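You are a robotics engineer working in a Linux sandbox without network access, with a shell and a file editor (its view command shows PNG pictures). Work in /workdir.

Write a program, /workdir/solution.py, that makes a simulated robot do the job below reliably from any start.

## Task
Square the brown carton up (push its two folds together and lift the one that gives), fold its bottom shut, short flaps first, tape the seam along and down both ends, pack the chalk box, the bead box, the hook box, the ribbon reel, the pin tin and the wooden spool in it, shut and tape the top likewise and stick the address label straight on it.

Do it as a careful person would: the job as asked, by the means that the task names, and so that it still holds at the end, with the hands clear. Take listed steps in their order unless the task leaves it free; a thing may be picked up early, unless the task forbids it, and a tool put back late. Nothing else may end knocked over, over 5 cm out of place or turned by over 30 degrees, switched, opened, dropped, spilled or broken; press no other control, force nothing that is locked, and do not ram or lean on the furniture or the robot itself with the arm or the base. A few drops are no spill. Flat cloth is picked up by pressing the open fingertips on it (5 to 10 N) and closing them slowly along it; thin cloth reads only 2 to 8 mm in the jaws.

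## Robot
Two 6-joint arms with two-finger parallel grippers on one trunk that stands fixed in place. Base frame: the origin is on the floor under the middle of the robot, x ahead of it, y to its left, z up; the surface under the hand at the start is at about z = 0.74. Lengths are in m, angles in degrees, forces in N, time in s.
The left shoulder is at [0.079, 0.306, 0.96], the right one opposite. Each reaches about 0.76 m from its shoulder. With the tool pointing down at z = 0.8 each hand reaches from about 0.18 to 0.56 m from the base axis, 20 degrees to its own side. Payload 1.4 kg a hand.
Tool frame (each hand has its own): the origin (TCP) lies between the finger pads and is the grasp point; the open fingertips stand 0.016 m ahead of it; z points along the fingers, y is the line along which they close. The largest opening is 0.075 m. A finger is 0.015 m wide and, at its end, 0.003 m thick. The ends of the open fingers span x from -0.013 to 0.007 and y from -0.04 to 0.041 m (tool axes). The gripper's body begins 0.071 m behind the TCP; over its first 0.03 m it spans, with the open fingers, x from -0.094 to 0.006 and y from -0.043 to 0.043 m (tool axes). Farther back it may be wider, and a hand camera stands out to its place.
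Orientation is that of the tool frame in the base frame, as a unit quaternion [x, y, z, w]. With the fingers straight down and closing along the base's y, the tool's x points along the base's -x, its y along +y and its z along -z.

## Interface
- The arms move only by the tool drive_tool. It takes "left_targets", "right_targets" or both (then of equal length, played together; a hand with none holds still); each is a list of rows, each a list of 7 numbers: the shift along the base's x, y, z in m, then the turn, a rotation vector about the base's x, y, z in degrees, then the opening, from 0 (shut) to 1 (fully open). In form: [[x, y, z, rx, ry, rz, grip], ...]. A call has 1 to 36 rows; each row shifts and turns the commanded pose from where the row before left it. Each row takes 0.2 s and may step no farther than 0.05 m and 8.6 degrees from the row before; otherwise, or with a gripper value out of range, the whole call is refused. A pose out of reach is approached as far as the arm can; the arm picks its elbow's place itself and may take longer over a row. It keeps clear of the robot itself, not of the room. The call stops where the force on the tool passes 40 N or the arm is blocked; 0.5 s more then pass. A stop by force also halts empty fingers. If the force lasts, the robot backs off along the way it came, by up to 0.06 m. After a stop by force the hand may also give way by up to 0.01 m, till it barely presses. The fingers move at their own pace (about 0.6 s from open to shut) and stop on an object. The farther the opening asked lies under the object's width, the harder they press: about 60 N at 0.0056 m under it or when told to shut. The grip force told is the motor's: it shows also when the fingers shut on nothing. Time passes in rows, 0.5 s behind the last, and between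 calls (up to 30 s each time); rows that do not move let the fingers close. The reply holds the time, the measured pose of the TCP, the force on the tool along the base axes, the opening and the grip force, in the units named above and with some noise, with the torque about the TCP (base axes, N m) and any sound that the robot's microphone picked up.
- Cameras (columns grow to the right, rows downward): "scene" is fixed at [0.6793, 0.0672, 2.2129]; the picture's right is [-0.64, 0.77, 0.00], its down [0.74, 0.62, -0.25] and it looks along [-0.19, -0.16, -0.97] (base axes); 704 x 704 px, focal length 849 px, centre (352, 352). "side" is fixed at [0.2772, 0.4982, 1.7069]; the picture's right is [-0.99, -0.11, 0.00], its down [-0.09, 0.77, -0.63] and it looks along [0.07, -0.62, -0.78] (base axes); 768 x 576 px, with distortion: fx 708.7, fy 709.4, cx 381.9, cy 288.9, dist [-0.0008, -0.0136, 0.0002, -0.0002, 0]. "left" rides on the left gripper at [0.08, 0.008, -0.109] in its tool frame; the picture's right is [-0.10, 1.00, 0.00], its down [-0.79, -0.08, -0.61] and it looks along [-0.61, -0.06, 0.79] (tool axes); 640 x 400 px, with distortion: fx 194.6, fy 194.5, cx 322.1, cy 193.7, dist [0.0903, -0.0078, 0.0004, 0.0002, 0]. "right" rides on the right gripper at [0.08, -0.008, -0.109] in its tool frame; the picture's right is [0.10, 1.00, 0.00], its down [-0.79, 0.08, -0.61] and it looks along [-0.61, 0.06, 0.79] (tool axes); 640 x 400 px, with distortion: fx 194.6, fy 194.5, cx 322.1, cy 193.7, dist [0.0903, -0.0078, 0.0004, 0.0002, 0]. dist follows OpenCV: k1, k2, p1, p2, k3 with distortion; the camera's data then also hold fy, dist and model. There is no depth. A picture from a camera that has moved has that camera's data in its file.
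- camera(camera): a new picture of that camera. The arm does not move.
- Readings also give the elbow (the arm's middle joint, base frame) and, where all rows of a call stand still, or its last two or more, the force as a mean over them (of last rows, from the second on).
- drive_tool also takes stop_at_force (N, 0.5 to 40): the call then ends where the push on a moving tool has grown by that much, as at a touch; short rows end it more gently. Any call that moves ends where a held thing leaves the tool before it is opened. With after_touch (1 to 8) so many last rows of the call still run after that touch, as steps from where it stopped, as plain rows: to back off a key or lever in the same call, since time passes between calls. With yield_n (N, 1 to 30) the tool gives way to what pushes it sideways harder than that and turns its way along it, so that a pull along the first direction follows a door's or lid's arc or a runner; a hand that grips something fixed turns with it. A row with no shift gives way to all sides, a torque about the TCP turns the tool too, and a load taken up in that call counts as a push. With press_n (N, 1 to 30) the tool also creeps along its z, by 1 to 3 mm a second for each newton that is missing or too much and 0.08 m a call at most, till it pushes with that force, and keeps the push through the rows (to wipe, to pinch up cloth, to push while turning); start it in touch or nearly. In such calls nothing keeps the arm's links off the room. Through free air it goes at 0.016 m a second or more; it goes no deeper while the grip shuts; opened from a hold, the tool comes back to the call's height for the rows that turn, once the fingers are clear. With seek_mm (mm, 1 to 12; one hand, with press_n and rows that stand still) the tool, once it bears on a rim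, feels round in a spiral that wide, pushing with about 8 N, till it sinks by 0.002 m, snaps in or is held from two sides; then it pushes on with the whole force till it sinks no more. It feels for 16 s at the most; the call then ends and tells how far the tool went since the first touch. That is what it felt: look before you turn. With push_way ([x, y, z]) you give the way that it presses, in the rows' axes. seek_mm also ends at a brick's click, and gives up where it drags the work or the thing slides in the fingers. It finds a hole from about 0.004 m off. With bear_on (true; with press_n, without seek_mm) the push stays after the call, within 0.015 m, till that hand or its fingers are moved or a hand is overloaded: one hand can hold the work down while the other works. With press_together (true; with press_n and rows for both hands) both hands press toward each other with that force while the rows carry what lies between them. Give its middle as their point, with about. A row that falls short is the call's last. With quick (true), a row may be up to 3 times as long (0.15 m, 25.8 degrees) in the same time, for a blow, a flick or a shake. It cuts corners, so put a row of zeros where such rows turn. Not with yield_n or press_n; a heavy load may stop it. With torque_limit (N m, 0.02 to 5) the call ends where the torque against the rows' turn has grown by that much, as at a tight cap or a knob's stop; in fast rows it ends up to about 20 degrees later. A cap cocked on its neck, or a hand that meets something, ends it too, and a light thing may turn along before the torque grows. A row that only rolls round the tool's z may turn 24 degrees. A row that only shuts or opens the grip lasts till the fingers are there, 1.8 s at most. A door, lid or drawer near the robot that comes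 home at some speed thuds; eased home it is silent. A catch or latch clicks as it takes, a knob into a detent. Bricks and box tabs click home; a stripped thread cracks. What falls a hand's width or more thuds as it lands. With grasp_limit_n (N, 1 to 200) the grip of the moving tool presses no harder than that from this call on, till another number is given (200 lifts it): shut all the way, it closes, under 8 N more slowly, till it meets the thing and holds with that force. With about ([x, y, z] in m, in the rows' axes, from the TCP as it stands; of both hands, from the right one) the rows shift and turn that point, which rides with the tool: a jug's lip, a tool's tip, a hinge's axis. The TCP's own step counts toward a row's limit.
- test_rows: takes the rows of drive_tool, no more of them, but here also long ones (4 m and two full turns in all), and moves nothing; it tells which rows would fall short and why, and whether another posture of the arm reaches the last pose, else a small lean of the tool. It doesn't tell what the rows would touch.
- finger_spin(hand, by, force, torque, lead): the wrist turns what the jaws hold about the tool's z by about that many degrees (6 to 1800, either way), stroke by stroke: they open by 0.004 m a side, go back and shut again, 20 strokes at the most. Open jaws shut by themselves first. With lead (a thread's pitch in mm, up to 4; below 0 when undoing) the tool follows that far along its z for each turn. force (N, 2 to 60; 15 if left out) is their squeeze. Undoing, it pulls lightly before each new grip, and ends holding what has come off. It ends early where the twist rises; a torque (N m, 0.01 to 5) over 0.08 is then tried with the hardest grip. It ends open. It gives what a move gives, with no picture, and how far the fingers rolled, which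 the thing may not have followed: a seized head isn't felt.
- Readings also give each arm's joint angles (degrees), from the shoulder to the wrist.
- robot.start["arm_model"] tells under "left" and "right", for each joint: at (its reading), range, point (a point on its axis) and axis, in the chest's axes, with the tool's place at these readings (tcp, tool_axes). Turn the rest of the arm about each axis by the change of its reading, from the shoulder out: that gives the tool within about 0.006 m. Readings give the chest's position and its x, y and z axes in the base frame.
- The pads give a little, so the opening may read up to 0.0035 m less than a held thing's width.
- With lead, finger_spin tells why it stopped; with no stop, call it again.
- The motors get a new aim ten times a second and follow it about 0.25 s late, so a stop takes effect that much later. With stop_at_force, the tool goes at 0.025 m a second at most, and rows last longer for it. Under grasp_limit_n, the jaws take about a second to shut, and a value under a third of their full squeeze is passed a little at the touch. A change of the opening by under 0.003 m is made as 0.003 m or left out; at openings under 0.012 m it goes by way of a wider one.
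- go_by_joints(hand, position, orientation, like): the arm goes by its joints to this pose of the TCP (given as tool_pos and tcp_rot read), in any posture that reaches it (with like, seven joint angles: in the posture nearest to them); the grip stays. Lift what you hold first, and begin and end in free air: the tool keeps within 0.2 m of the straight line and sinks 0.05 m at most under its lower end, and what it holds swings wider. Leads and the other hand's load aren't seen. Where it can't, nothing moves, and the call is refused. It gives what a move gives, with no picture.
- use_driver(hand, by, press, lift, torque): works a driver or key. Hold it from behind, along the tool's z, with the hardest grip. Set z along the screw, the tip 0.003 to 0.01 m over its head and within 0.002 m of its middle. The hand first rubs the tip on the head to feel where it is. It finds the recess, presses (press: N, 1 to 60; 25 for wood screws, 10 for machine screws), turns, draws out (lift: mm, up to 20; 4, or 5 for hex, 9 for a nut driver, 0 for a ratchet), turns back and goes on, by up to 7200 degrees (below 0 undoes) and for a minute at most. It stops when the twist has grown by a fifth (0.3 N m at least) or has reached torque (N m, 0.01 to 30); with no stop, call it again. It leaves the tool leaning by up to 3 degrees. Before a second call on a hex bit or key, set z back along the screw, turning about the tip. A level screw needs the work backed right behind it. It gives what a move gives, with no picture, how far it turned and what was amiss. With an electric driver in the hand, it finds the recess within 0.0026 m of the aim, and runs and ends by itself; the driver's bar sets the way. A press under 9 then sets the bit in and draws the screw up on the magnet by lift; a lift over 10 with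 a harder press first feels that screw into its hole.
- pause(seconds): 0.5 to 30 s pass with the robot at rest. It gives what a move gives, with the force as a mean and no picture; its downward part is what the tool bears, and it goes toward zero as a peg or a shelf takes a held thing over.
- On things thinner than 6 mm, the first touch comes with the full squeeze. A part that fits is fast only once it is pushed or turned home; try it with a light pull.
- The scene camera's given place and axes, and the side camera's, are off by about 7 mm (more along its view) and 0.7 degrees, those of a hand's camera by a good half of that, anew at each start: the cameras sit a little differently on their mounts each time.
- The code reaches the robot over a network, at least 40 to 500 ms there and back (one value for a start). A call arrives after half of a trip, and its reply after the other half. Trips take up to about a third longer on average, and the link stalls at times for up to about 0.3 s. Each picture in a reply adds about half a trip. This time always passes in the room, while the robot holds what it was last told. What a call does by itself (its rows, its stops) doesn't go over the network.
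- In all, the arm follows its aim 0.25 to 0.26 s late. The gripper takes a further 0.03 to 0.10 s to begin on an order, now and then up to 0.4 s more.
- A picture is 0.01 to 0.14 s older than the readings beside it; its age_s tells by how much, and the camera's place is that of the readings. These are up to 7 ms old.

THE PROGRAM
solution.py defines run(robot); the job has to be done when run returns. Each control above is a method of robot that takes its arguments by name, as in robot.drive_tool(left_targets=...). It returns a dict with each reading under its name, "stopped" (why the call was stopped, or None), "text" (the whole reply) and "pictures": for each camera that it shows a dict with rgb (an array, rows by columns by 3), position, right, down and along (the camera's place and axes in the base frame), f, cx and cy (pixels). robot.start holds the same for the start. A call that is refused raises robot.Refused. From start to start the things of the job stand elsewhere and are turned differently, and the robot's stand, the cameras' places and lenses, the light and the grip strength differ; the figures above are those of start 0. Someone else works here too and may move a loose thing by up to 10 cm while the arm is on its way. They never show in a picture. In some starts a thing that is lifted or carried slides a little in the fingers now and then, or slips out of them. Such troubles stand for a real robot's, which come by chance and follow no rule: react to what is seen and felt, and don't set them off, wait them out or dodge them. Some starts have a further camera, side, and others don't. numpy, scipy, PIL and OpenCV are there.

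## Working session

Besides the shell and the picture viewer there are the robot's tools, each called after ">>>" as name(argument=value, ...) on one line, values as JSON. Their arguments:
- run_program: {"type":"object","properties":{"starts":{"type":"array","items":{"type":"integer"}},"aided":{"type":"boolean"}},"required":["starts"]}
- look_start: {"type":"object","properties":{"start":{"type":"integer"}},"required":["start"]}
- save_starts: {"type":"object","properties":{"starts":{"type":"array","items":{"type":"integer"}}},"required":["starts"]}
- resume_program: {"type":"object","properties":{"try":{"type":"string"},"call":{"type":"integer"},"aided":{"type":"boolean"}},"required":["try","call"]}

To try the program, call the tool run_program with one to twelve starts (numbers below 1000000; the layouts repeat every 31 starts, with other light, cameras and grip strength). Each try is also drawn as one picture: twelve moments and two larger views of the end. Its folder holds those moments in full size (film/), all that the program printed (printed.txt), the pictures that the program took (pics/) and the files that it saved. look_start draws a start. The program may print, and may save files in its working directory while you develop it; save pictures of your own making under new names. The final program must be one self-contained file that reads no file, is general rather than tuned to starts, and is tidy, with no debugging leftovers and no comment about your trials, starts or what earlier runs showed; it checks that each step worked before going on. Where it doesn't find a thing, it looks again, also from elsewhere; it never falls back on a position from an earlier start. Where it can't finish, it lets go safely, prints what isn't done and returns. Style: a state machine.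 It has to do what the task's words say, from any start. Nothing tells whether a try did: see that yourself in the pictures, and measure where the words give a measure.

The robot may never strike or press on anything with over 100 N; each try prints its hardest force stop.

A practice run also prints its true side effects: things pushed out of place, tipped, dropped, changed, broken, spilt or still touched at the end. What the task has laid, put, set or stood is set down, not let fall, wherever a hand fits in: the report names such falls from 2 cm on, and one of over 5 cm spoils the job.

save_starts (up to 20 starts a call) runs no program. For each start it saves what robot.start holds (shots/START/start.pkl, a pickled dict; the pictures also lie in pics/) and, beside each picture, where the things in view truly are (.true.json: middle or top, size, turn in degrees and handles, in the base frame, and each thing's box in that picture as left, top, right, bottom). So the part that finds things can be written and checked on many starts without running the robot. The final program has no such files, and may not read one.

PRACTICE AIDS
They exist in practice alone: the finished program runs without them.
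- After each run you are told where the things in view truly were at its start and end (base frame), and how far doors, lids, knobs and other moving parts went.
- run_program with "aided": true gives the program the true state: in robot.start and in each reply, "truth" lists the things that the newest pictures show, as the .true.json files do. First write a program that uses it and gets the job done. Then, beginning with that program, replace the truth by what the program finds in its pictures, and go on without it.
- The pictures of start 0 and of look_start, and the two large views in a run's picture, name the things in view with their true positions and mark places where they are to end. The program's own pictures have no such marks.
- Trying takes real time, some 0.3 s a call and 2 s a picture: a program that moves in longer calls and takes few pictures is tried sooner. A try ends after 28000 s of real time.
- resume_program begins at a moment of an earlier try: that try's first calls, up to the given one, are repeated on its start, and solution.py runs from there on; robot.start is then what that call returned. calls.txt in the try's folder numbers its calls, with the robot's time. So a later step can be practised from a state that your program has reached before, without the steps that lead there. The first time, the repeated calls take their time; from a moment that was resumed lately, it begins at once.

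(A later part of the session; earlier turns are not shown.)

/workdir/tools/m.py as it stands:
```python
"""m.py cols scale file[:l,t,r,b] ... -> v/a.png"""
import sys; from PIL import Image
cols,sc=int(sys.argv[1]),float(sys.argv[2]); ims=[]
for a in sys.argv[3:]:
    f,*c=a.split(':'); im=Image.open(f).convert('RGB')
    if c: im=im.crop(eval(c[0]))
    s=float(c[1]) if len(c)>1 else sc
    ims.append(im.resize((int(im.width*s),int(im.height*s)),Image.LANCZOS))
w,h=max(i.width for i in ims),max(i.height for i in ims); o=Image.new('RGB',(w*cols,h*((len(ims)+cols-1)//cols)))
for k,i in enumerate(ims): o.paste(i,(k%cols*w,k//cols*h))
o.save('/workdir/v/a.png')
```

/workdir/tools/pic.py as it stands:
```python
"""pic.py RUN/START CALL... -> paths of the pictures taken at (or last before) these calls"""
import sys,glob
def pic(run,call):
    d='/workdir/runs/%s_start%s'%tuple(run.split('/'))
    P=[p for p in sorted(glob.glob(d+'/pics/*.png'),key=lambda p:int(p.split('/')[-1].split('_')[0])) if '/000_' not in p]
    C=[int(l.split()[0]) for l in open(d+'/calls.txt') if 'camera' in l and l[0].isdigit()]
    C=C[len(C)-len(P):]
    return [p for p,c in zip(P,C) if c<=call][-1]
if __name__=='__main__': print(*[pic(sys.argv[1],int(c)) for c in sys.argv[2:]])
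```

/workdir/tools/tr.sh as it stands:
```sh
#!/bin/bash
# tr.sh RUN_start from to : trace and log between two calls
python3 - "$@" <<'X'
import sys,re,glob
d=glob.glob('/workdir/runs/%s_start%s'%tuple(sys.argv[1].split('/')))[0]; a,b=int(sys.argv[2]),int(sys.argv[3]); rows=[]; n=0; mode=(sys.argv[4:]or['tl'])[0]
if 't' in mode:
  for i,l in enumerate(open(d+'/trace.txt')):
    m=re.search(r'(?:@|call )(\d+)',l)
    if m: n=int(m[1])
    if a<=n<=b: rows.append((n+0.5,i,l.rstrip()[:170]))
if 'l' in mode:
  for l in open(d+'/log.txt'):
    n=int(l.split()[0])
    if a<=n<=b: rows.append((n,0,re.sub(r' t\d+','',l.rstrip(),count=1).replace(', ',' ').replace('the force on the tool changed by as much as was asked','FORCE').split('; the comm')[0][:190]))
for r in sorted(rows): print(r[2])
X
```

```bash
cd /workdir && cat src/job3.py && tools/tr.sh 108/81 700 800 l | cut -c1-220
```

```text
from job2 import *


# ---------------------------------------------------------------- working with the tape gun

ROLL_FORCE, CLEAR = 6.5, END + ROLLER_RADIUS


class Taper(Folder):
    """The moves with the tape gun."""

    def lift_gun(self, hold):
        arms, width = self.arms, np.abs(hold[:3, 1]) @ GUN_PARTS[0][1].half * 2
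        opening = OPEN if 'tape gun' in self.fallen else width + 0.034
        T = lying_gun(self.approach('right', 'tape gun', lambda seen: over_gun(seen, hold, self.around('tape gun'))[1], opening)) @ hold
        arms.line('right', backed(T, 0.05), T, step=0.012)
        if arms.lag('right') > 0.01:
            raise Trouble('the fingers do not get down beside the handle of the tape gun')
        arms.grip('right', 0, grasp_limit_n=200)
        if abs(arms.width('right') - width) > 0.006:
            raise Trouble('the fingers missed the handle of the tape gun')
        PEEK(self, 'right')
        self.gun_place = self.room.seen.pop('tape gun')
        self.hold, arms.load['right'] = hold, gun_load(hold)
        arms.weight['right'] = GUN_WEIGHT, apply(inv(hold), GUN_MIDDLE)
        arms.shift('right', 0.05 * UP, step=0.008)
        PEEK(self, 'right')

    def lay_gun(self, spot, *lean):
        arms, (leaning, resting) = self.arms, landing(spot, self.hold, *lean)
        self.go('right', shifted(leaning, 0.05 * UP), step=0.025)
        arms.line('right', shifted(leaning, 0.002 * UP), step=0.007)
        PEEK(self, 'right')
        arms.weight['right'], arms.load['right'], self.hold = (0.0, TIP), NO_LOAD, None
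        self.room.seen['tape gun'] = spot
        arms.line('right', leaning)
        if any(lean):
            arms.line('right', resting, step=0.004, opening=arms.width('right') + 0.01)
        elif spot.kind == 'tape gun':
            self.fallen.discard(spot.kind)
        self.let_go('right', 0.046, 0.06)

    def move_gun(self, goal):
        """Takes the gun to the goal or, if it lies too awkwardly for that, puts it down a little handier."""
        seen, blocks = self.room.seen['tape gun'], self.around('tape gun')
        margin, hold = plan_plain_hold([seen, goal], blocks)
        if margin > 0.5:
            self.lift_gun(hold)
            return self.lay_gun(goal)
        margin, righting = plan_righting(seen, goal, self.room, blocks)
        if margin > 0.5:
            TRACE('righting', seen.kind, seen.place, seen.yaw, righting[1].place, righting[1].yaw, righting[2:])
            self.lift_gun(righting[0])
            self.lay_gun(*righting[1:])
        else:
            TRACE('drag', seen.kind, seen.place, seen.yaw)
            self.fallen.add('tape gun')
            self.drag(*required(plan_gun_drag(seen, goal, self.room, blocks), 'take the tape gun'), 8)
        self.park()
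        self.note('tape gun')

    def drag(self, hand, T, way, force):
        """Presses the fingertips on a thing at T and draws it along."""
        self.go(hand, shifted(T, 0.035 * UP), 0)
        pushes = [(shifted(T, share * way), force * (0.4 * min(5 * share, 1) * unit(way) - UP)) for share in (0, 0.2, 1)]
        self.arms.line(hand, T, *[loaded(hand, P, [(push, apply(P, TIP))]) for P, push in pushes], step=0.007)
        PEEK(self, hand)
        self.arms.line(hand, shifted(T, way), shifted(T, way + 0.035 * UP), step=0.012)

    def roll(self, *spots, step=0.006):
        """Takes the roller through spots: along the seam, above the top, the gun's slope, and its push along and down.

        Returns where it has got to: along, across and above."""
        C, path = self.carton, []
        for along, up, slope, push, down in spots:
            G = working_gun(C, along, up, slope)
            pushes = [(push * C.e - down * UP, apply(G, ROLLER))]
            path.append(loaded('right', G @ self.hold, pushes))
        heard = len(self.arms.sounds)  # dev
        self.arms.line('right', *path, step=step)
        G = self.arms.pose('right', pushes) @ inv(self.hold)
        TRACE('roll', vec(*spots[-1]), (apply(G, ROLLER) - C.top) @ C.T[:3, :3], round(math.degrees(math.atan2(-G[2, 0], G[:3, 0] @ C.e))), self.arms.sounds[heard:])
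        return (apply(G, ROLLER) - C.top) @ C.T[:3, :3]

    def strips(self):
        """For each strip of tape since this was last asked, how often it was heard coming off the roll."""
        heard, self.arms.sounds = ''.join(self.arms.sounds), []
        return [part.count('rip') for part in heard.split('snap')]

    def hold_down(self, T, point, force):
        """Lowers the left hand to T and presses down there with a point of it. Returns how far above that stays."""
        pushes = [(-force * UP, apply(T, point))]
        self.arms.line('left', T, loaded('left', T, pushes), step=0.007)
        TRACE('hold', apply(self.arms.pose('left', pushes), point) - apply(T, point), self.arms.force('left'))
        return (apply(self.arms.pose('left', pushes), point) - apply(T, point))[2]

    def roll_on_end(self, side, slope, heights):
        """Rolls over an end wall through some heights, and pushes harder till the tape is heard. Returns the strips."""
        for force in ROLL_FORCE + vec(0, 2.5, 5) + (side < 0):
            self.roll((side * CLEAR, heights[0], slope, -side * force, 0))
            if 'rip' in self.arms.sounds:
                break
        for up in heights[1:]:
            self.roll((side * CLEAR, up, slope, -side * force, -side))
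        return self.strips()

    def tape_seam(self):
        arms, C, blocks = self.arms, self.carton, self.room.blocks()
        paddle = required(plan_paddle(C, blocks), 'hold the flaps down')
        self.go('right', working_gun(C, 0.155, -0.055, 88) @ self.hold, step=0.025)
        arms.travel('left', shifted(paddle_pose(C, paddle), 0.085 * UP), self.around(), 0)
        C = self.unmoved(loose(0.004, 1.5, 1, 3, 4))
        above = self.hold_down(paddle_pose(C, paddle), PALM_SIDE, 22)
        self.carton = C.but(L=90, R=90, N=88, F=88)
        C = self.locate(loose(0.006, 2, 1, 0, 4), (), ['left'])
        if above > 0.004 or min(C.flaps.values()) < 66:
            raise Trouble('the long flaps do not go down')
        self.strips()
        self.roll((CLEAR, -0.046, 88, 0, 0))
        first = self.roll_on_end(1, 88, (-0.046, -0.036, -0.024, -0.008))
        self.roll((CLEAR, -0.004, 88, -1, -1))
        for up in (0.02, 0.027):
            if self.roll((CLEAR, up - 0.004, 88, 0, -1), (0.112, up + 0.004, 88, 0, 0), (0.098, up, 88, 0, 0))[0] < 0.103:
                break
        raised = self.roll((0.096, 0.014, 88, 0, ROLL_FORCE))[2] - 0.0125
        self.hold = shifted(self.hold, (-0.7 * np.clip(raised, -0.006, 0.012), 0, 0))
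        self.roll((0.05, 0.014, 88, -1, ROLL_FORCE))
        begun = self.strips()
        PEEK(self, 'left')
        steady = steady_pose(C, required(plan_steady(C, blocks), 'hold the carton'))
        arms.line('left', paddle_pose(C, paddle), shifted(paddle_pose(C, paddle), 0.04 * UP), step=0.01)
        if first[-1] < 2 or len(begun) > 1 or not begun[0]:
            raise Trouble('the tape has not taken hold')
        arms.travel('left', shifted(steady, 0.035 * UP), self.around())
        self.hold_down(shifted(steady, 0.004 * UP), TIP, 16)
        for along, slope in ((0, 78), (-0.04, 60), (-0.075, 52), (-0.104, 46)):
            self.roll((along, 0.014, slope, -1, ROLL_FORCE))
        top = self.strips()
        PEEK(self)
        self.roll((-0.106, 0.014, 45, -1, 0), (-CLEAR - 0.004, 0.012, 40, -1, 0), (-CLEAR - 0.004, -0.012, 38, 0, 1))
        last = self.roll_on_end(-1, 38, (-0.014, -0.022, -0.032, -0.042))
        PEEK(self, 'left')
        self.roll((-CLEAR, -0.042, 38, 1, 1), (-CLEAR, -0.054, 42, 1, 1))
        for slope in range(46, 75, 4):
            if len(last) == 1 and 'snap' not in arms.sounds:
                self.roll((-CLEAR, -0.054, slope, 2, 1))
        self.roll((-0.15, -0.05, 60, 0, 0), (-0.16, 0.05, 65, 0, 0), step=0.012)
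        self.roll((-0.02, 0.08, 70, 0, 0), step=0.02)
        arms.line('left', steady, shifted(steady, 0.045 * UP), step=0.01)
        TRACE('rips', first, begun, top, last)
        if len(top) > 1 or top[0] < 4 or last[0] < 2:
            raise Trouble('the tape does not run along the whole seam and down both ends')
702 bend:190<fold_long:136 L4 [0.4963 -0.0752 0.9127] F[-1.9 1.5 0.3] w0.0346
703 pinch:107<bend:191 L1 [0.4966 -0.0756 0.9134] F[0.6 -0.9 0.5] w0.0025
704 bend:193<fold_long:136 L1 [0.497 -0.0756 0.914] F[-1.5 1.5 -0.2] w0.0025
705 bend:202<fold_long:136 L6 [0.4777 -0.0922 0.9088] F[0.9 -0.2 2.3] w0.0026
706 bend:208<fold_long:136 L12 [0.4534 -0.1172 0.8528] F[-2.6 2.3 4.4] w0.0026
708 bend:210<fold_long:136 L8 [0.4663 -0.1051 0.8902] F[-0.4 -0.1 -0.6] w0.0025
709 let_go:112<bend:212 L1 [0.4653 -0.105 0.8891] F[0.0 0.0 -0.7] w0.0275
710 let_go:113<bend:212 L3 [0.4282 -0.0825 0.8955] F[2.0 -1.1 -1.9] w0.0275
711 locate:178<fold_long:137 L9 [0.3787 -0.0175 0.9279] F[0.7 -1.0 0.1] w0.0275
715 go:46<approach:116 R27 [0.4112 -0.4788 0.8669] F[-1.3 1.0 -0.1] w0.0559
717 lift_gun:16<take_gun:150 R12 [0.3701 -0.5105 0.7741] F[-1.0 0.7 0.7] w0.0559
718 lift_gun:19<take_gun:150 R1 [0.3707 -0.5102 0.7737] F[-1.0 1.3 0.6] w0.0218
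720 lift_gun:26<take_gun:150 R7 [0.3722 -0.5109 0.8224] F[0.4 0.0 -5.4] w0.0218
722 go:46<tape_seam:110 R36 [0.5714 -0.529 1.0098] F[1.3 -2.1 0.2] w0.0000 heard: thud stopped in row 16 (right hand): the held thing left the tool
723 free_hands:252<regroup:273 L4 [0.3783 -0.0195 0.9259] F[-1.2 0.6 0.9] w0.0275
724 free_hands:252<regroup:273 R4 [0.5755 -0.5299 1.0208] F[-0.1 0.2 -0.6] w0.0000
725 park:39<free_hands:262 R13 [0.3123 -0.2715 1.1922] F[0.4 -0.2 0.6] w0.0000
726 park:39<free_hands:262 L23 [0.317 0.4034 1.0753] F[-0.5 0.2 -1.3] w0.0275
727 locate:178<regroup:277 L23 [0.38 -0.0163 0.9295] F[-0.2 2.0 0.5] w0.0275
728 locate:178<regroup:277 R10 [0.4084 -0.3602 0.9768] F[0.2 0.0 0.9] w0.0000
734 go:46<drag:64 R23 [0.7236 -0.4904 0.8566] F[-3.9 0.9 0.2] w0.0000
735 drag:66<move_gun:58 R26 [0.617 -0.5073 0.7735] F[2.0 -1.6 -1.4] w0.0000
737 drag:68<move_gun:58 R8 [0.6481 -0.5119 0.8519] F[0.4 0.3 -1.7] w0.0000
738 park:39<move_gun:59 L23 [0.3154 0.4044 1.0756] F[-0.1 -0.7 -0.9] w0.0275
739 park:39<move_gun:59 R17 [0.3123 -0.2716 1.1945] F[-0.6 -1.0 -2.1] w0.0000
741 go:46<drag:64 R19 [0.7211 -0.4839 0.8573] F[-4.2 0.7 0.5] w0.0000
742 drag:66<move_gun:58 R26 [0.6403 -0.5083 0.8065] F[3.8 0.1 8.5] w0.0000
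744 drag:68<move_gun:58 R8 [0.6461 -0.5047 0.8543] F[-0.5 -0.3 -1.6] w0.0000
745 park:39<move_gun:59 R17 [0.3136 -0.2721 1.1928] F[0.3 0.4 0.9] w0.0000
747 go:46<drag:64 R20 [0.6998 -0.4943 0.857] F[-2.2 0.0 0.1] w0.0000
748 drag:66<move_gun:58 R26 [0.6234 -0.4983 0.8158] F[5.0 -0.3 10.8] w0.0000
750 drag:68<move_gun:58 R8 [0.6203 -0.4947 0.8525] F[-0.4 1.1 -0.8] w0.0000
751 park:39<move_gun:59 R17 [0.3136 -0.2743 1.1934] F[0.8 1.2 1.2] w0.0000
753 go:46<drag:64 R18 [0.6256 -0.4933 0.8541] F[-3.4 0.3 -0.2] w0.0000
754 drag:66<move_gun:58 R25 [0.5584 -0.4763 0.8158] F[4.6 -0.9 11.6] w0.0000
756 drag:68<move_gun:58 R7 [0.5519 -0.4715 0.8494] F[0.2 0.2 -1.6] w0.0000
757 park:39<move_gun:59 R15 [0.3145 -0.2763 1.1932] F[-0.1 -0.9 -1.0] w0.0000
759 go:46<drag:64 R15 [0.5624 -0.4749 0.8547] F[0.3 -0.2 1.6] w0.0000
760 drag:66<move_gun:58 R25 [0.4904 -0.457 0.8157] F[5.1 -1.9 10.2] w0.0000
762 drag:68<move_gun:58 R7 [0.4864 -0.4538 0.8483] F[-0.5 0.5 -1.5] w0.0000
763 park:39<move_gun:59 R13 [0.3105 -0.2769 1.1947] F[0.2 0.1 0.9] w0.0000
765 go:46<approach:116 R12 [0.4608 -0.4174 0.8628] F[-1.3 1.0 1.4] w0.0749
767 lift_gun:16<move_gun:53 R16 [0.583 -0.4645 0.7743] F[-3.7 1.0 0.4] w0.0749
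768 lift_gun:19<move_gun:53 R1 [0.5848 -0.4649 0.7746] F[-2.5 0.0 2.0] w0.0218
770 lift_gun:26<move_gun:53 R7 [0.5854 -0.465 0.8225] F[-0.7 -0.9 -5.6] w0.0218
772 go:46<lay_gun:31 R14 [0.5561 -0.5195 0.8265] F[-1.9 2.8 -4.5] w0.0218
773 lay_gun:32<move_gun:54 R7 [0.5562 -0.5199 0.7803] F[0.3 -0.3 -3.2] w0.0218
775 lay_gun:36<move_gun:54 R1 [0.5554 -0.5188 0.7744] F[2.2 -1.4 3.8] w0.0218
776 let_go:112<lay_gun:41 R1 [0.5562 -0.5197 0.774] F[0.6 0.1 0.0] w0.0458
777 let_go:113<lay_gun:41 R3 [0.536 -0.538 0.8234] F[0.7 -0.6 -0.8] w0.0458
778 park:39<move_gun:59 R18 [0.3123 -0.2738 1.193] F[-0.3 -0.9 1.1] w0.0458
780 go:46<approach:116 R21 [0.5545 -0.5198 0.8739] F[1.6 -1.2 -0.2] w0.0558
782 lift_gun:16<move_gun:48 R10 [0.5766 -0.5161 0.7809] F[-1.9 2.2 4.7] w0.0558
783 lift_gun:19<move_gun:48 R1 [0.5749 -0.5138 0.7803] F[-3.8 1.7 4.8] w0.0218
785 lift_gun:26<move_gun:48 R7 [0.573 -0.5143 0.8256] F[-2.5 0.0 -4.7] w0.0218
787 go:46<lay_gun:31 R36 [0.3767 -0.5006 0.8253] F[1.8 -0.4 -4.1] w0.0218
788 go:46<lay_gun:31 R2 [0.3664 -0.5075 0.8193] F[2.8 0.9 -4.5] w0.0218
789 lay_gun:32<move_gun:49 R7 [0.3672 -0.5082 0.7765] F[0.5 0.3 5.0] w0.0218
791 lay_gun:36<move_gun:49 R1 [0.3669 -0.5087 0.7749] F[2.7 0.2 14.9] w0.0218
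792 let_go:112<lay_gun:41 R1 [0.3638 -0.5102 0.7727] F[0.4 -0.7 6.5] w0.0457
793 let_go:113<lay_gun:41 R3 [0.3734 -0.5023 0.8262] F[0.2 -0.9 -0.3] w0.0458
794 free_hands:252<give_up:290 L4 [0.3133 0.4023 1.0721] F[0.7 -1.0 0.9] w0.0275
795 free_hands:252<give_up:290 R4 [0.3732 -0.5046 0.8257] F[-1.5 1.6 0.0] w0.0458
796 park:39<free_hands:262 R14 [0.314 -0.2766 1.1916] F[-0.1 -1.1 -0.9] w0.0458
```

```bash
cd /workdir && tools/tr.sh 108/84 262 320 tl | cut -c1-200; ls runs/108_start84/pics | tail -12
```

```text
262 lift_gun:16<take_gun:150 R6 [0.4447 -0.5945 0.7675] F[-1.4 1.5 0.9] w0.0550
263 lift_gun:19<take_gun:150 R1 [0.4441 -0.5957 0.7655] F[0.1 1.4 0.6] w0.0218
  peek@264 [ 0 -1  0] y-52.0 t90 sk88
265 lift_gun:26<take_gun:150 R7 [0.4508 -0.5947 0.8197] F[-0.2 -0.1 -2.8] w0.0214
  peek@266 [ 0 -1  0] y-52.0 t90 sk88 gun err(uvw) [ -8   0 -34] y17.0 t7 | est y18 t1
== tape call 266 t494 cpu29
267 go:46<tape_seam:110 R36 [0.5946 -0.4044 1.0438] F[2.6 -1.3 -3.1] w0.0214
268 go:46<tape_seam:110 R3 [0.5936 -0.366 1.0556] F[2.2 -0.9 -3.1] w0.0214
269 tape_seam:111<tape:156 L27 [0.4529 -0.2759 1.0488] F[-0.3 0.3 1.1] w0.0000
  fit@272 slr (0.479 -0.223 -51) sk88 L99 R92 N44 F44 sup0.79 n303 | [ 0 -1  0] y-52.0 t90 sk88 bB44 fB44 lB90 rB91
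    hold [ 0.0007 -0.0024 -0.0064] [-6.7  8.  25.9]
273 hold_down:93<tape_seam:113 L31 [0.4519 -0.2734 0.946] F[-6.7 8.0 25.9] w0.0000
  fit@275 sl (0.478 -0.219 -51) sk88 L90 R90 N85 F88 sup0.81 n253 | [-2  1  0] y-52.0 t90 sk88 bB88 fB90 lB90 rB91
    roll [ 0.1275 -0.046  88.      0.      0.    ] [ 0.1291 -0.0065 -0.0498] 88 []
Trouble in tape: stopped in row 8 (right hand): the held thing left the tool; the commanded pose is now the measured one
276 roll:80<tape_seam:119 R6 [0.5775 -0.3403 1.0648] F[-2.1 0.1 -5.7] w0.0214
277 roll:80<roll_on_end:100 R8 [0.5528 -0.3045 1.0659] F[0.6 -0.2 -0.9] w0.0000 stopped in row 8 (right hand): the held thing left the tool
   at call 277 run:168<line:174<roll:80<roll_on_end:100<tape_seam:120<tape:156
Trouble in tape: left hand out of reach, approached as far as the arm can: row 2 (row 2: the arm can't take that pose from this posture; short by 0.005 m and 1.0 degrees)
278 free_hands:252<regroup:273 L7 [0.4695 -0.298 1.0746] F[-2.2 2.4 0.5] w0.0000
279 free_hands:252<regroup:273 R4 [0.5555 -0.3032 1.0727] F[0.2 -0.3 -0.5] w0.0000
280 park:39<free_hands:262 R9 [0.3102 -0.2854 1.1889] F[0.1 -0.3 1.0] w0.0000
281 park:39<free_hands:262 L30 [0.4974 -0.2994 1.1303] F[-1.2 1.4 0.1] w0.0000 left hand out of reach approached as far as the arm can: row 2 (row 2: the arm can't take that pose from this p
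   at call 281 run:168<travel:226<park:230<park:39<free_hands:262<regroup:273
282 free_hands:252<regroup:273 L4 [0.5003 -0.3001 1.1249] F[-0.1 0.0 -0.4] w0.0000
283 free_hands:252<regroup:273 R4 [0.3118 -0.2837 1.1879] F[-0.2 -0.1 -1.0] w0.0000
284 free_hands:258<regroup:273 L3 [0.4829 -0.2779 1.1149] F[2.7 -3.2 -2.0] w0.0000
285 park:39<free_hands:262 L28 [0.3186 0.423 1.0879] F[0.8 0.3 1.5] w0.0000
286 locate:178<regroup:277 L24 [0.3556 -0.034 1.0208] F[0.9 0.0 0.5] w0.0000
287 locate:178<regroup:277 R10 [0.3287 -0.2694 1.0732] F[-0.5 0.3 -0.3] w0.0000
  fit@290 slr (0.490 -0.234 -51) sk87 L97 R88 N87 F52 sup0.67 n526 | [0 0 0] y-51.0 t90 sk87 bB51 fB53 lB90 rB91
  fit@290 slr (0.490 -0.234 -51) sk87 L91 R91 N53 F52 sup0.77 n570 | [0 0 0] y-51.0 t90 sk87 bB51 fB53 lB90 rB91
  fit@290 slr (0.490 -0.234 -51) sk87 L87 R90 N58 F53 sup0.74 n561 | [0 0 0] y-51.0 t90 sk87 bB51 fB53 lB90 rB91
  see@291 tape gun scene 0.34 [ 32 184] 108
  see@291 tape gun upside down scene 0.48 None None
== take_gun call 292 t555 cpu36
    drag tape gun on its roller [ 0.6491 -0.1897  0.7587] -85.051
293 go:46<drag:64 R13 [0.657 -0.3181 0.8977] F[-1.5 -0.2 -0.6] w0.0000
294 drag:66<move_gun:58 R25 [0.6417 -0.417 0.8334] F[-3.6 2.0 -0.1] w0.0000
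  peek@295 [0 0 0] y-51.0 t90 sk87 lB90 rB91
296 drag:68<move_gun:58 R7 [0.6515 -0.3987 0.8934] F[-1.3 0.6 -0.6] w0.0000
297 park:39<move_gun:59 L24 [0.317 0.4235 1.0889] F[0.3 -0.7 -1.3] w0.0000
298 park:39<move_gun:59 R16 [0.3062 -0.2862 1.1899] F[-0.1 -0.6 1.6] w0.0000
  see@299 tape gun scene 0.41 [12  4] 6
  see@299 tape gun upside down scene 0.44 None None
== take_gun call 299 t586 cpu41
    drag tape gun on its roller [ 0.6491 -0.1767  0.7587] -85.6243
300 go:46<drag:64 R15 [0.6503 -0.3047 0.8979] F[-4.5 1.4 -0.5] w0.0000
301 drag:66<move_gun:58 R25 [0.6387 -0.4044 0.8333] F[-3.6 3.1 0.4] w0.0000
  peek@302 [0 0 0] y-51.0 t90 sk87 bB51 bT1 rB91
303 drag:68<move_gun:58 R7 [0.65 -0.386 0.8932] F[0.1 0.5 -0.7] w0.0000
304 park:39<move_gun:59 R15 [0.3051 -0.2835 1.1923] F[0.4 -0.9 1.6] w0.0000
  see@305 tape gun scene 0.41 [13  1] -1
  see@305 tape gun upside down scene 0.38 None None
== take_gun call 305 t609 cpu46
    drag tape gun on its roller [ 0.6471 -0.1617  0.7587] -85.5558
306 go:46<drag:64 R15 [0.6498 -0.2897 0.8982] F[-3.9 1.3 0.0] w0.0000
307 drag:66<move_gun:58 R24 [0.6412 -0.3879 0.8283] F[-3.1 1.0 1.1] w0.0000
  peek@308 [0 0 0] y-51.0 t90 sk87 bB51 bT1 rB91
309 drag:68<move_gun:58 R7 [0.6495 -0.3716 0.891] F[-0.9 0.1 -1.3] w0.0000
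310 park:39<move_gun:59 R15 [0.3066 -0.2846 1.1912] F[-0.4 -0.6 0.9] w0.0000
  see@311 tape gun scene 0.42 [13  1] -2
  see@311 tape gun upside down scene 0.40 None None
== take_gun call 311 t631 cpu51
    drag tape gun on its roller [ 0.6471 -0.1457  0.7587] -86.7708
Trouble in take_gun: there is no room to take the tape gun
   at call 311 required:12<move_gun:58<take_gun:148
312 free_hands:252<regroup:273 L4 [0.3167 0.4283 1.0967] F[-0.2 -0.5 0.0] w0.0000
313 free_hands:252<regroup:273 R4 [0.3067 -0.2829 1.1937] F[-0.5 -0.7 -1.9] w0.0000
314 locate:178<regroup:277 L24 [0.3642 -0.048 1.0225] F[-1.0 1.0 1.1] w0.0000
315 locate:178<regroup:277 R9 [0.3377 -0.2783 1.0769] F[-0.8 -0.3 0.1] w0.0000
  fit@318 slr (0.491 -0.234 -51) sk87 L91 R90 N53 F52 sup0.77 n587 | [1 0 0] y-51.0 t90 sk87 bB51 fB53 lB90 rB91
== take_gun call 319 t649 cpu52
    drag tape gun on its roller [ 0.6471 -0.1457  0.7587] -86.7708
Trouble in take_gun: there is no room to take the tape gun
   at call 319 required:12<move_gun:58<take_gun:148
320 free_hands:252<regroup:273 L4 [0.3621 -0.0453 1.0277] F[0.5 0.1 -1.0] w0.0000
366_left.json
366_left.png
367_right.json
367_right.png
368_scene.json
368_scene.png
373_scene.json
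373_scene.png
374_left.json
374_left.png
375_right.json
375_right.png
```

View /workdir/runs/108_start84/film.png

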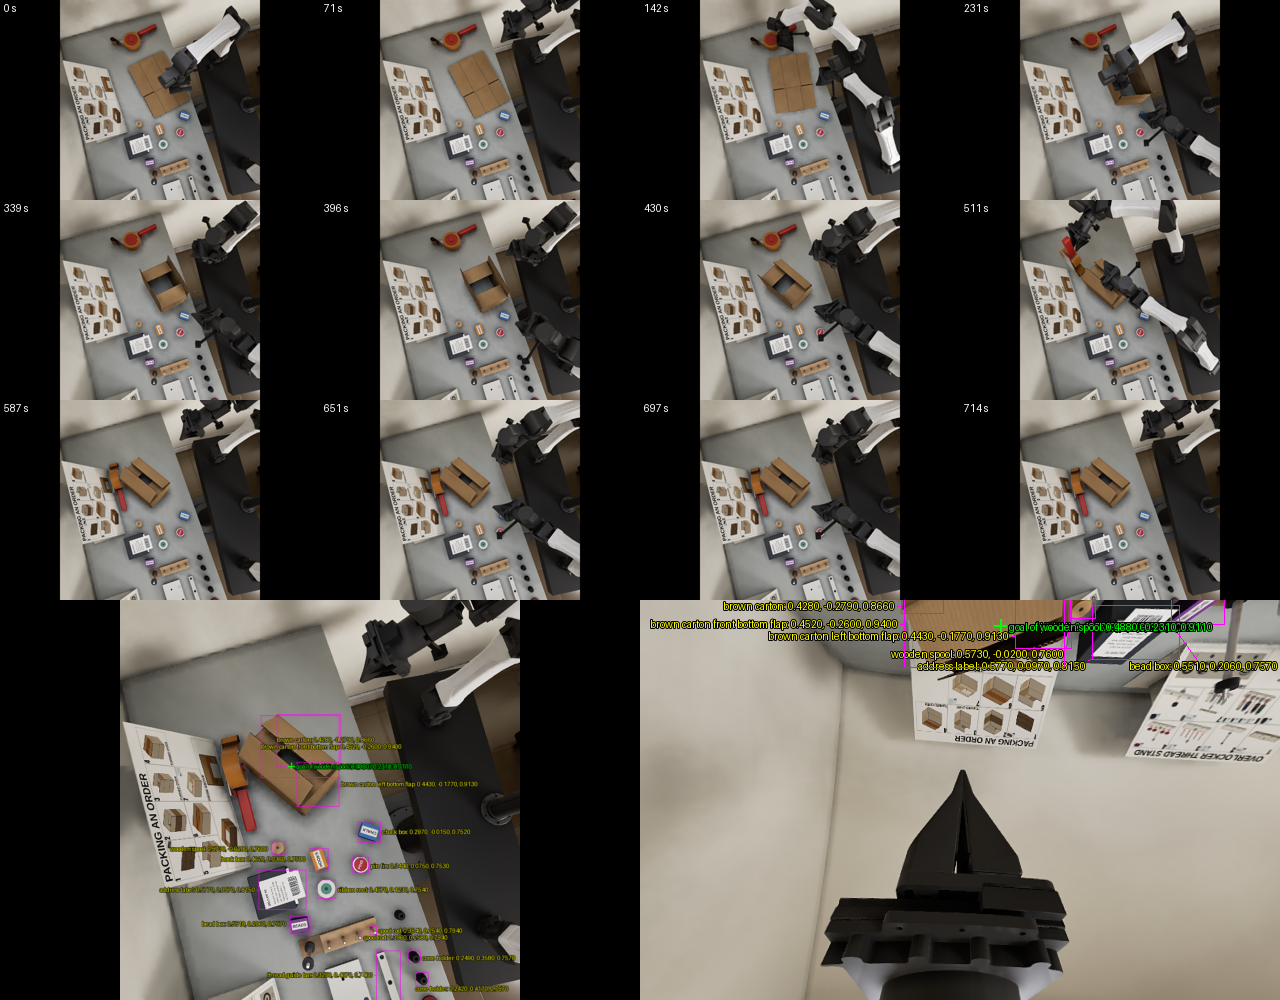

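```bash
cd /workdir && python3 tools/pic.py 108/84 290 291 295 299; python3 tools/m.py 2 2 $(python3 tools/pic.py 108/84 299 | head -1):100,150,400,450 $(python3 tools/pic.py 108/84 295 | head -1):50,50,350,350; grep -n "def \|^[A-Z_]* *=" src/plan.py | cut -c1-150
```

```text
/workdir/runs/108_start84/pics/319_right.png /workdir/runs/108_start84/pics/320_scene.png /workdir/runs/108_start84/pics/324_right.png /workdir/runs/108_start84/pics/328_scene.png
6:def lying_flat(middle, yaw):
11:def upright(middle, yaw, sealed, **flaps):
16:def near_foot(C):
20:def tilted(C, angle):
25:def rolled_up(C):
31:def free_room(C, room, blocks):
37:def pin_pose(C, R, along):
41:def fold_pose(C, R, depth, angle):
45:def plan_squaring(C, blocks):
53:    def plan_pin(lifter):
56:    def margins(lifter):
69:def folds(C, depth, out=0.011):
75:ROLLS = (-90, -45, 0, 45, 90)
76:BITING = [(45, 30, -30), (45, 30, 0), (0, 10, -90), (15, 10, -90), (30, 25, 0), (55, 30, -15), (45, 40, -15), (30, 50, -15),
80:def clamping(points, hand, option):
86:def plan_clamp(stations, options, enough=15.0):
90:        def margins(option):
98:def plan_slide(C, goal, blocks):
99:    def plan(depth):
106:def squaring_margins(C, room, blocks):
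113:def squaring_place(C, room, blocks):
115:    def margins(spot):
125:def on_far_flap(C, dip, roll, above=0.0):
132:def raising(C, end, dip, roll, height):
148:def before_shearing(goal):
153:def set_down(leaning, roll):
157:def plan_raising(C, end, blocks):
158:    def margins(option):
173:def ends(C, place, out=0.0, lift=0.0):
178:def plan_carry(C, goal, blocks):
183:def swung(C, angle):
187:def turned_over(C):
193:def plan_swing(C, blocks, tried=()):
199:def bent(C, k, T, angle):
208:def flap_hold(C, k, hand, lean, along, s):
216:def plan_bend(C, k, angle, blocks, goal=None):
225:    def margins(hold):
233:def pressing(C, hand, option, angle):
243:def plan_press(C, blocks):
249:        def margins(option):
257:def astride(C, k, option, opening, depth):
264:def plan_squeeze(C, k, blocks):
267:    def margins(option):
277:GUN_BALLS = np.array([[u, v, 0, r] for u, v, r in [
282:RIGHTING = {'tape gun': ('tape gun', 0, [0]), 'tape gun on its roll': ('tape gun', 0.078, [28, 42]),
286:def gun_load(hold):
290:def over_gun(seen, hold, blocks):
298:def gun_margins(seen, hold, blocks):
305:def plain_holds(kind):
314:def plan_plain_hold(lies, blocks):
319:def gun_gap(seen, blocks):
323:def gun_room(seen, room, blocks):
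327:def gun_aside(seen, C, room, blocks):
329:    def margins(spot):
336:def gun_rest(home, room, blocks):
338:    def margins(spot):
350:def landing(spot, hold, edge=0.0, short=0.0):
358:def plan_righting(seen, goal, room, blocks):
367:    def plan_landing(spot):
368:        def margins(option):
377:    def spot_margins(spot):
391:def plan_drag(tops, gain, blocks):
397:    def margins(option):
405:def plan_gun_drag(seen, goal, room, blocks):
412:    def gain(way):
419:def working_gun(C, along, up, slope):
426:PALM_SIDE = vec(-0.044, 0.043, -0.075)
429:def paddle_pose(C, option):
434:def steady_pose(C, option):
439:def plan_holder(C, blocks, pose, options, gun_places):
444:    def margins(option):
453:def plan_paddle(C, blocks):
457:def plan_steady(C, blocks):
464:FLOOR = TABLE + 0.008
467:SLOTS = {'chalk box': (0.057, 0.033, 0), 'bead box': (-0.003, 0.031, 0), 'hook box': (-0.063, 0.032, 0),
469:TIPPING = 77
472:def column(slot):
477:def girth(kind, yaw=0):
482:def gape(kind, yaw):
488:def on_item(kind, place, yaw, lean, offset=0.0, tilt=0.0, middle=0.0):
499:def in_slot(C, name, slot, flip, lean, offset, tilt):
506:def plan_slot(C, name, slot):
511:    def margins(option):
526:def past_flaps(C, T, shape):
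535:def slot_blocks(name, slot):
539:def headroom(along):
544:def free_slots(name, contents):
549:    def height(P, gap):
552:    def footprint(slot):
556:    def level(slot, gap):
571:def grip_margins(hand, T, opening, blocks):
575:def over_item(T):
579:def plan_grip(hand, seen, quarter, slant, blocks):
590:def taking(seen, take):
594:def plan_take(seen, blocks):
596:    def margins(take):
613:def plan_tipping(seen, blocks):
619:def tipped_flat(name, take):
625:def plan_put(kind, take, wanted, room, blocks):
630:    def margins(spot):
640:def plan_packing(C, name, contents, blocks):
647:def packing_margins(C, blocks):
657:def on_feeder(seen):
661:def label_place(C):
665:def label_hold(swing, dip, side):
669:def between_pads(L, hold):
674:def over_label(T):
678:def plan_label(seen, C, blocks):
681:    def margins(option):
690:def dab(L, R, spot, up=0.0, force=0.0):
695:def plan_dab(C, left, blocks):
697:    def margins(R):
707:def places(x, y, yaws):
714:def best_spot(spots, margins, enough):
721:def best_place(spots, sealed, margins, room, blocks, enough=11.0):
722:    def all_margins(spot):
731:def short_flap_margins(C, blocks):
740:def swinging_margins(C, blocks, start, end):
748:def lying_place(C, end, room, blocks):
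750:    def moved(place, yaw):
753:    def margins(c):
761:def taping_margins(C, blocks):
769:def sealing_margins(C, blocks):
775:FOLDING_SPOTS = places(0.42, -0.17, (-78, -86, -70))
776:SEALING_SPOTS = places(0.475, -0.22, (-52, -57, -47, -62, -42))
777:SWINGING_SPOTS = places(0.5, -0.2, (-76, -84, -68))
778:PACKING_SPOTS = places(0.44, -0.21, (-76, -71, -81, -66))
779:WORK_ZONE = standing((0.56, -0.25), 12, (0.52, 0.4, 0.05))
```

View /workdir/v/a.png

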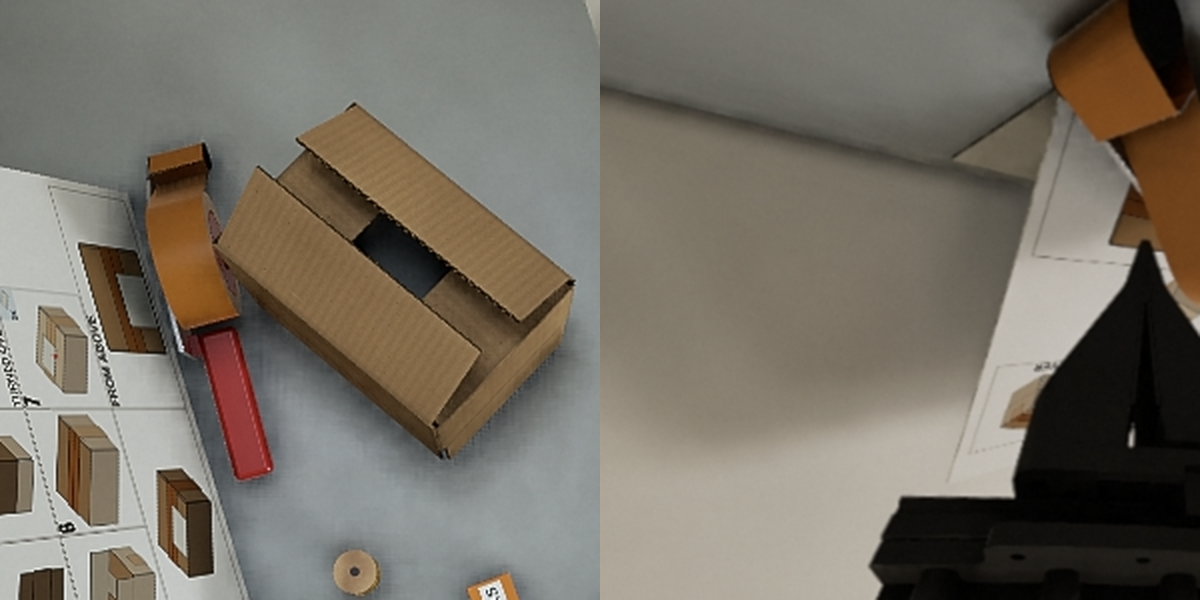

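```bash
cd /workdir && sed -n 272,462p src/plan.py
```

```text
# ---------------------------------------------------------------- poses for the work with the tape gun

ROLLER, ROLLER_RADIUS, GUN_MIDDLE, GUN_WEIGHT = vec(0.232, -0.035, 0), 0.014, vec(0.112, 0.01, 0), 3.7
GUN_BALLS = np.array([[u, v, 0, r] for u, v, r in [
    (-0.04, 0, 0.022), (-0.015, 0, 0.022), (0.01, 0, 0.022), (0.06, 0.005, 0.028), (0.1, 0.025, 0.035),
    (0.127, 0.05, 0.035), (0.127, 0, 0.035), (0.152, 0.025, 0.035), (0.19, -0.015, 0.03), (0.228, -0.03, 0.03)]])
WORK_HOLD, DRAG = frame((0.04, 0, 0), pointing(0, 65, 180)), 0.08
# How the gun is put down from each lie: its next lie, how far to its left the edge is that it lands on, and how much it may still lean.
RIGHTING = {'tape gun': ('tape gun', 0, [0]), 'tape gun on its roll': ('tape gun', 0.078, [28, 42]),
            'tape gun on its roller': ('tape gun', -0.049, [28, 42]), 'tape gun upside down': ('tape gun on its roll', 0.025, [8, 15])}


def gun_load(hold):
    return np.column_stack([apply(inv(hold), GUN_BALLS[:, :3]), GUN_BALLS[:, 3]])


def over_gun(seen, hold, blocks):
    """A pose above a lying gun, if possible one from which the hand's camera sees all of it, and its margin."""
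    G = lying_gun(seen)
    T = backed(G @ frame((0.1 * max(hold[0, 0], 0), 0, 0)) @ hold, 0.1 + 0.05 * max(G[2, 1], 0))
    margin = comfort({'right': T}, 0.05, blocks)
    return (margin, T) if margin > 1.5 else (1.5, backed(G @ hold, 0.055))


def gun_margins(seen, hold, blocks):
    for back in (0, 0.06):
        yield comfort({'right': backed(lying_gun(seen) @ hold, back)}, 0.05, blocks)
    yield over_gun(seen, hold, blocks)[0]


@functools.cache
def plain_holds(kind):
    """The holds from above on the handle of a gun that lies in a given way."""
    holds = [frame((u, 0, 0), rx(-GUN_RESTS[kind][0]) @ pointing(0, dip, flip))
             for u in (0.05, 0.035, 0.015, -0.005) for flip, dip in variants((0, 180), (70, 60, 85, 100, 47, 115, 127))]
    balls = np.vstack([hand_balls(0.04) - (0, 0, back, 0) for back in (0, 0.015, 0.03, 0.045)])
    head = gun_blocks(np.eye(4))[1:] + [Block(T, solid.half + (0.013, 0.005, 0.003)) for T, solid in GUN_PARTS[4:]]
    return [hold for hold in holds if (distances(apply(hold, balls[:, :3]), head) - balls[:, 3]).min() > 0.002]


def plan_plain_hold(lies, blocks):
    """The hold with which the gun can be taken from one place to another."""
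    return best(plain_holds(lies[-1].kind), lambda hold: (margin for seen in lies for margin in gun_margins(seen, hold, blocks)), 8)


def gun_gap(seen, blocks):
    return 1000 * (distances(apply(lying_gun(seen), GUN_BALLS[:, :3]), blocks) - GUN_BALLS[:, 3]).min()


def gun_room(seen, room, blocks):
    return min(gun_gap(seen, blocks) - 10, 1000 * room.inland(apply(lying_gun(seen), GUN_BALLS[3:, :3])) - 20)


def gun_aside(seen, C, room, blocks):
    """Where the gun can be put so that it leaves more room beside the flat carton."""
    def margins(spot):
        yield min(gun_room(spot, room, blocks), gun_gap(spot, C.blocks()) / 7)
        yield plan_plain_hold([seen, spot], blocks)[0]

    return best((gun_at(*spot) for spot in places(*seen.place[:2], seen.yaw + vec(0, -10, -20, 10))), margins, 10)


def gun_rest(home, room, blocks):
    """Where the gun can lie so that it can be taken for work: near its home or else left of the carton."""
    def margins(spot):
        rest = gun_at(*spot)
        yield gun_room(rest, room, blocks)
        yield from gun_margins(rest, WORK_HOLD, blocks)
        yield plan_plain_hold([rest, home], room.blocks('tape gun'))[0] + 2

    margin, spot = best_spot(places(home.place[0] - 0.02, home.place[1] + 0.02, (30, 38, 46, 54, 62, 70)), margins, 10)
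    if margin < 6:
        margin, spot = best([spot] + places(0.42, 0.02, (-30, -38, -22, -46, -54)), margins)
    return margin, gun_at(*spot)


def landing(spot, hold, edge=0.0, short=0.0):
    """The hand that sets the gun on an edge, short of resting at a spot by an angle, and the hand once it has come to rest."""
    T = lying_gun(spot) @ hold
    foot = vec(*spot.place[:2], TABLE) + edge * heading(spot.yaw + 90)
    leaning = about(foot, turn(heading(spot.yaw), -math.copysign(short, edge))) @ T
    return leaning, frame(T[:3, 3] + 0.00015 * short * UP, leaning[:3, :3])


def plan_righting(seen, goal, room, blocks):
    """A step on the way to the goal for a gun that cannot be taken straight there: a hold, a spot and how it lands."""
    takes = {side: [(min(gun_margins(seen, hold, blocks)), hold) for hold in plain_holds(side)] for side in GUN_RESTS}
    margin, side = best(takes, lambda side: [max(take[0] for take in takes[side])], 1)
    if margin < 0:
        return margin, None
    kind, edge, shorts = RIGHTING[side]
    options = [(*take, short) for short in shorts for take in takes[side] if take[0] > 0]

    def plan_landing(spot):
        def margins(option):
            taking_margin, hold, short = option
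            leaning, resting = landing(spot, hold, edge, short)
            yield taking_margin + 5
            for T in (resting, backed(resting, 0.06), shifted(leaning, 0.05 * UP)):
                yield comfort({'right': T}, 0.045, blocks)

        return best(options, margins, 8)

    def spot_margins(spot):
        yield min(gun_room(s, room, blocks) for s in (spot, gun_at(spot.place + 0.4 * edge * heading(spot.yaw + 90), spot.yaw, kind)))
        yield max(plan_plain_hold([spot] + [goal] * (kind == goal.kind), blocks)[0], 2)
        yield plan_landing(spot)[0]

    yaws = sorted(range(-165, 181, 15), key=lambda yaw: abs(wrap(yaw - seen.yaw, 360)))
    grid = sorted(itertools.product(np.arange(0.28, 0.66, 0.035), np.arange(-0.65, 0.2, 0.035)), key=lambda p: math.dist(p, seen.place[:2]))
    margin, spot = best((gun_at(p, yaw, kind) for p in grid for yaw in yaws), spot_margins, 6)
    if margin < 0:
        return margin, None
    _, hold, short = plan_landing(spot)[1]
    return margin, (hold, spot, edge, short)


def plan_drag(tops, gain, blocks):
    """How a hand presses on one of the tops of a thing that cannot be taken, and the way that it draws it.

    The gain tells how much better off the thing is after a shift."""
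    way = max((DRAG * heading(az) for az in range(0, 360, 15)), key=gain)

    def margins(option):
        for d in (0 * way, 0.035 * UP, way):
            yield comfort({option[0]: shifted(option[1], d)}, 0, blocks)

    return best([(hand, tipped(p, pointing(azimuth(p - arm_base(hand)) + swing, dip, roll)), way) for hand in HANDS[::-1] for p in tops
                 for dip, swing, roll in variants((55, 42, 70, 30, 20), (0, -25, 25, -50, 50), (0, 90, -90))], margins, 5)


def plan_gun_drag(seen, goal, room, blocks):
    G = lying_gun(seen)
    rises = np.abs([G[2, 1], G[2, 2], math.hypot(*G[2, :2])]) / (0.011, 0.016, 0.052)
    hub = apply(G, (0.128, 0.026, 0)) + UP / max(0.58 * rises[1], rises[2])
    tops = [apply(G, (u, 0, 0)) + UP / max(*rises[:2], 30) for u in (0.04, -0.04)]
    tops = [hub, hub + 0.036 * (abs(G[2, 2]) > 0.97) * heading(azimuth(arm_base('right') - hub)), *tops]

    def gain(way):
        free = min(gun_room(gun_at(seen.place + way, seen.yaw, seen.kind), room, blocks), 25)
        return 2 * free - 1000 * math.dist(seen.place + way, goal.place + (0.08, 0.08, 0)) - 1500 * max(way @ G[:3, 2], 0)

    return plan_drag(tops, gain, blocks)


def working_gun(C, along, up, slope):
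    """The gun with its roller over the seam and its handle rising toward the left at a slope."""
    c, s = cos_sin(slope)
    u, v = c * C.e - s * UP, s * C.e + c * UP
    return frame(C.top + along * C.e + up * UP, np.column_stack([u, v, cross(u, v)])) @ frame(-ROLLER)


PALM_SIDE = vec(-0.044, 0.043, -0.075)


def paddle_pose(C, option):
    swing, dip = option
    return frame(C.top - 0.05 * C.e, pointing(C.yaw + swing, dip, -90)) @ frame(-PALM_SIDE)


def steady_pose(C, option):
    swing, dip, roll = option
    return tipped(C.top - 0.075 * C.e + 0.058 * C.f, pointing(C.yaw + swing, dip, roll))


def plan_holder(C, blocks, pose, options, gun_places):
    """How the left hand holds the carton down while the gun works at some places."""
    guns = [working_gun(C, *place) @ WORK_HOLD for place in gun_places]
    load, around = gun_load(WORK_HOLD)[:-2], blocks + [C.solid()]

    def margins(option):
        T = shifted(pose(C, option), 0.02 * UP)
        yield comfort({'left': T}, 0, around)
        for gun in guns:
            yield comfort({'left': T, 'right': gun}, 0, blocks, load)

    return best(options, margins)


def plan_paddle(C, blocks):
    return plan_holder(C, blocks, paddle_pose, variants((0, -8, 8), (10, 14)), [(0.16, -0.06, 88), (0.06, 0.014, 88)])


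def plan_steady(C, blocks):
    return plan_holder(C, blocks, steady_pose, variants((-48, -38, -58), (18, 26), (-30, -50, -10)),
                       [(-0.13, -0.055, 38), (-0.15, -0.055, 55), (-0.135, 0.012, 40), (-0.1, 0.014, 46), (-0.04, 0.014, 60)])


# ---------------------------------------------------------------- poses for packing
```

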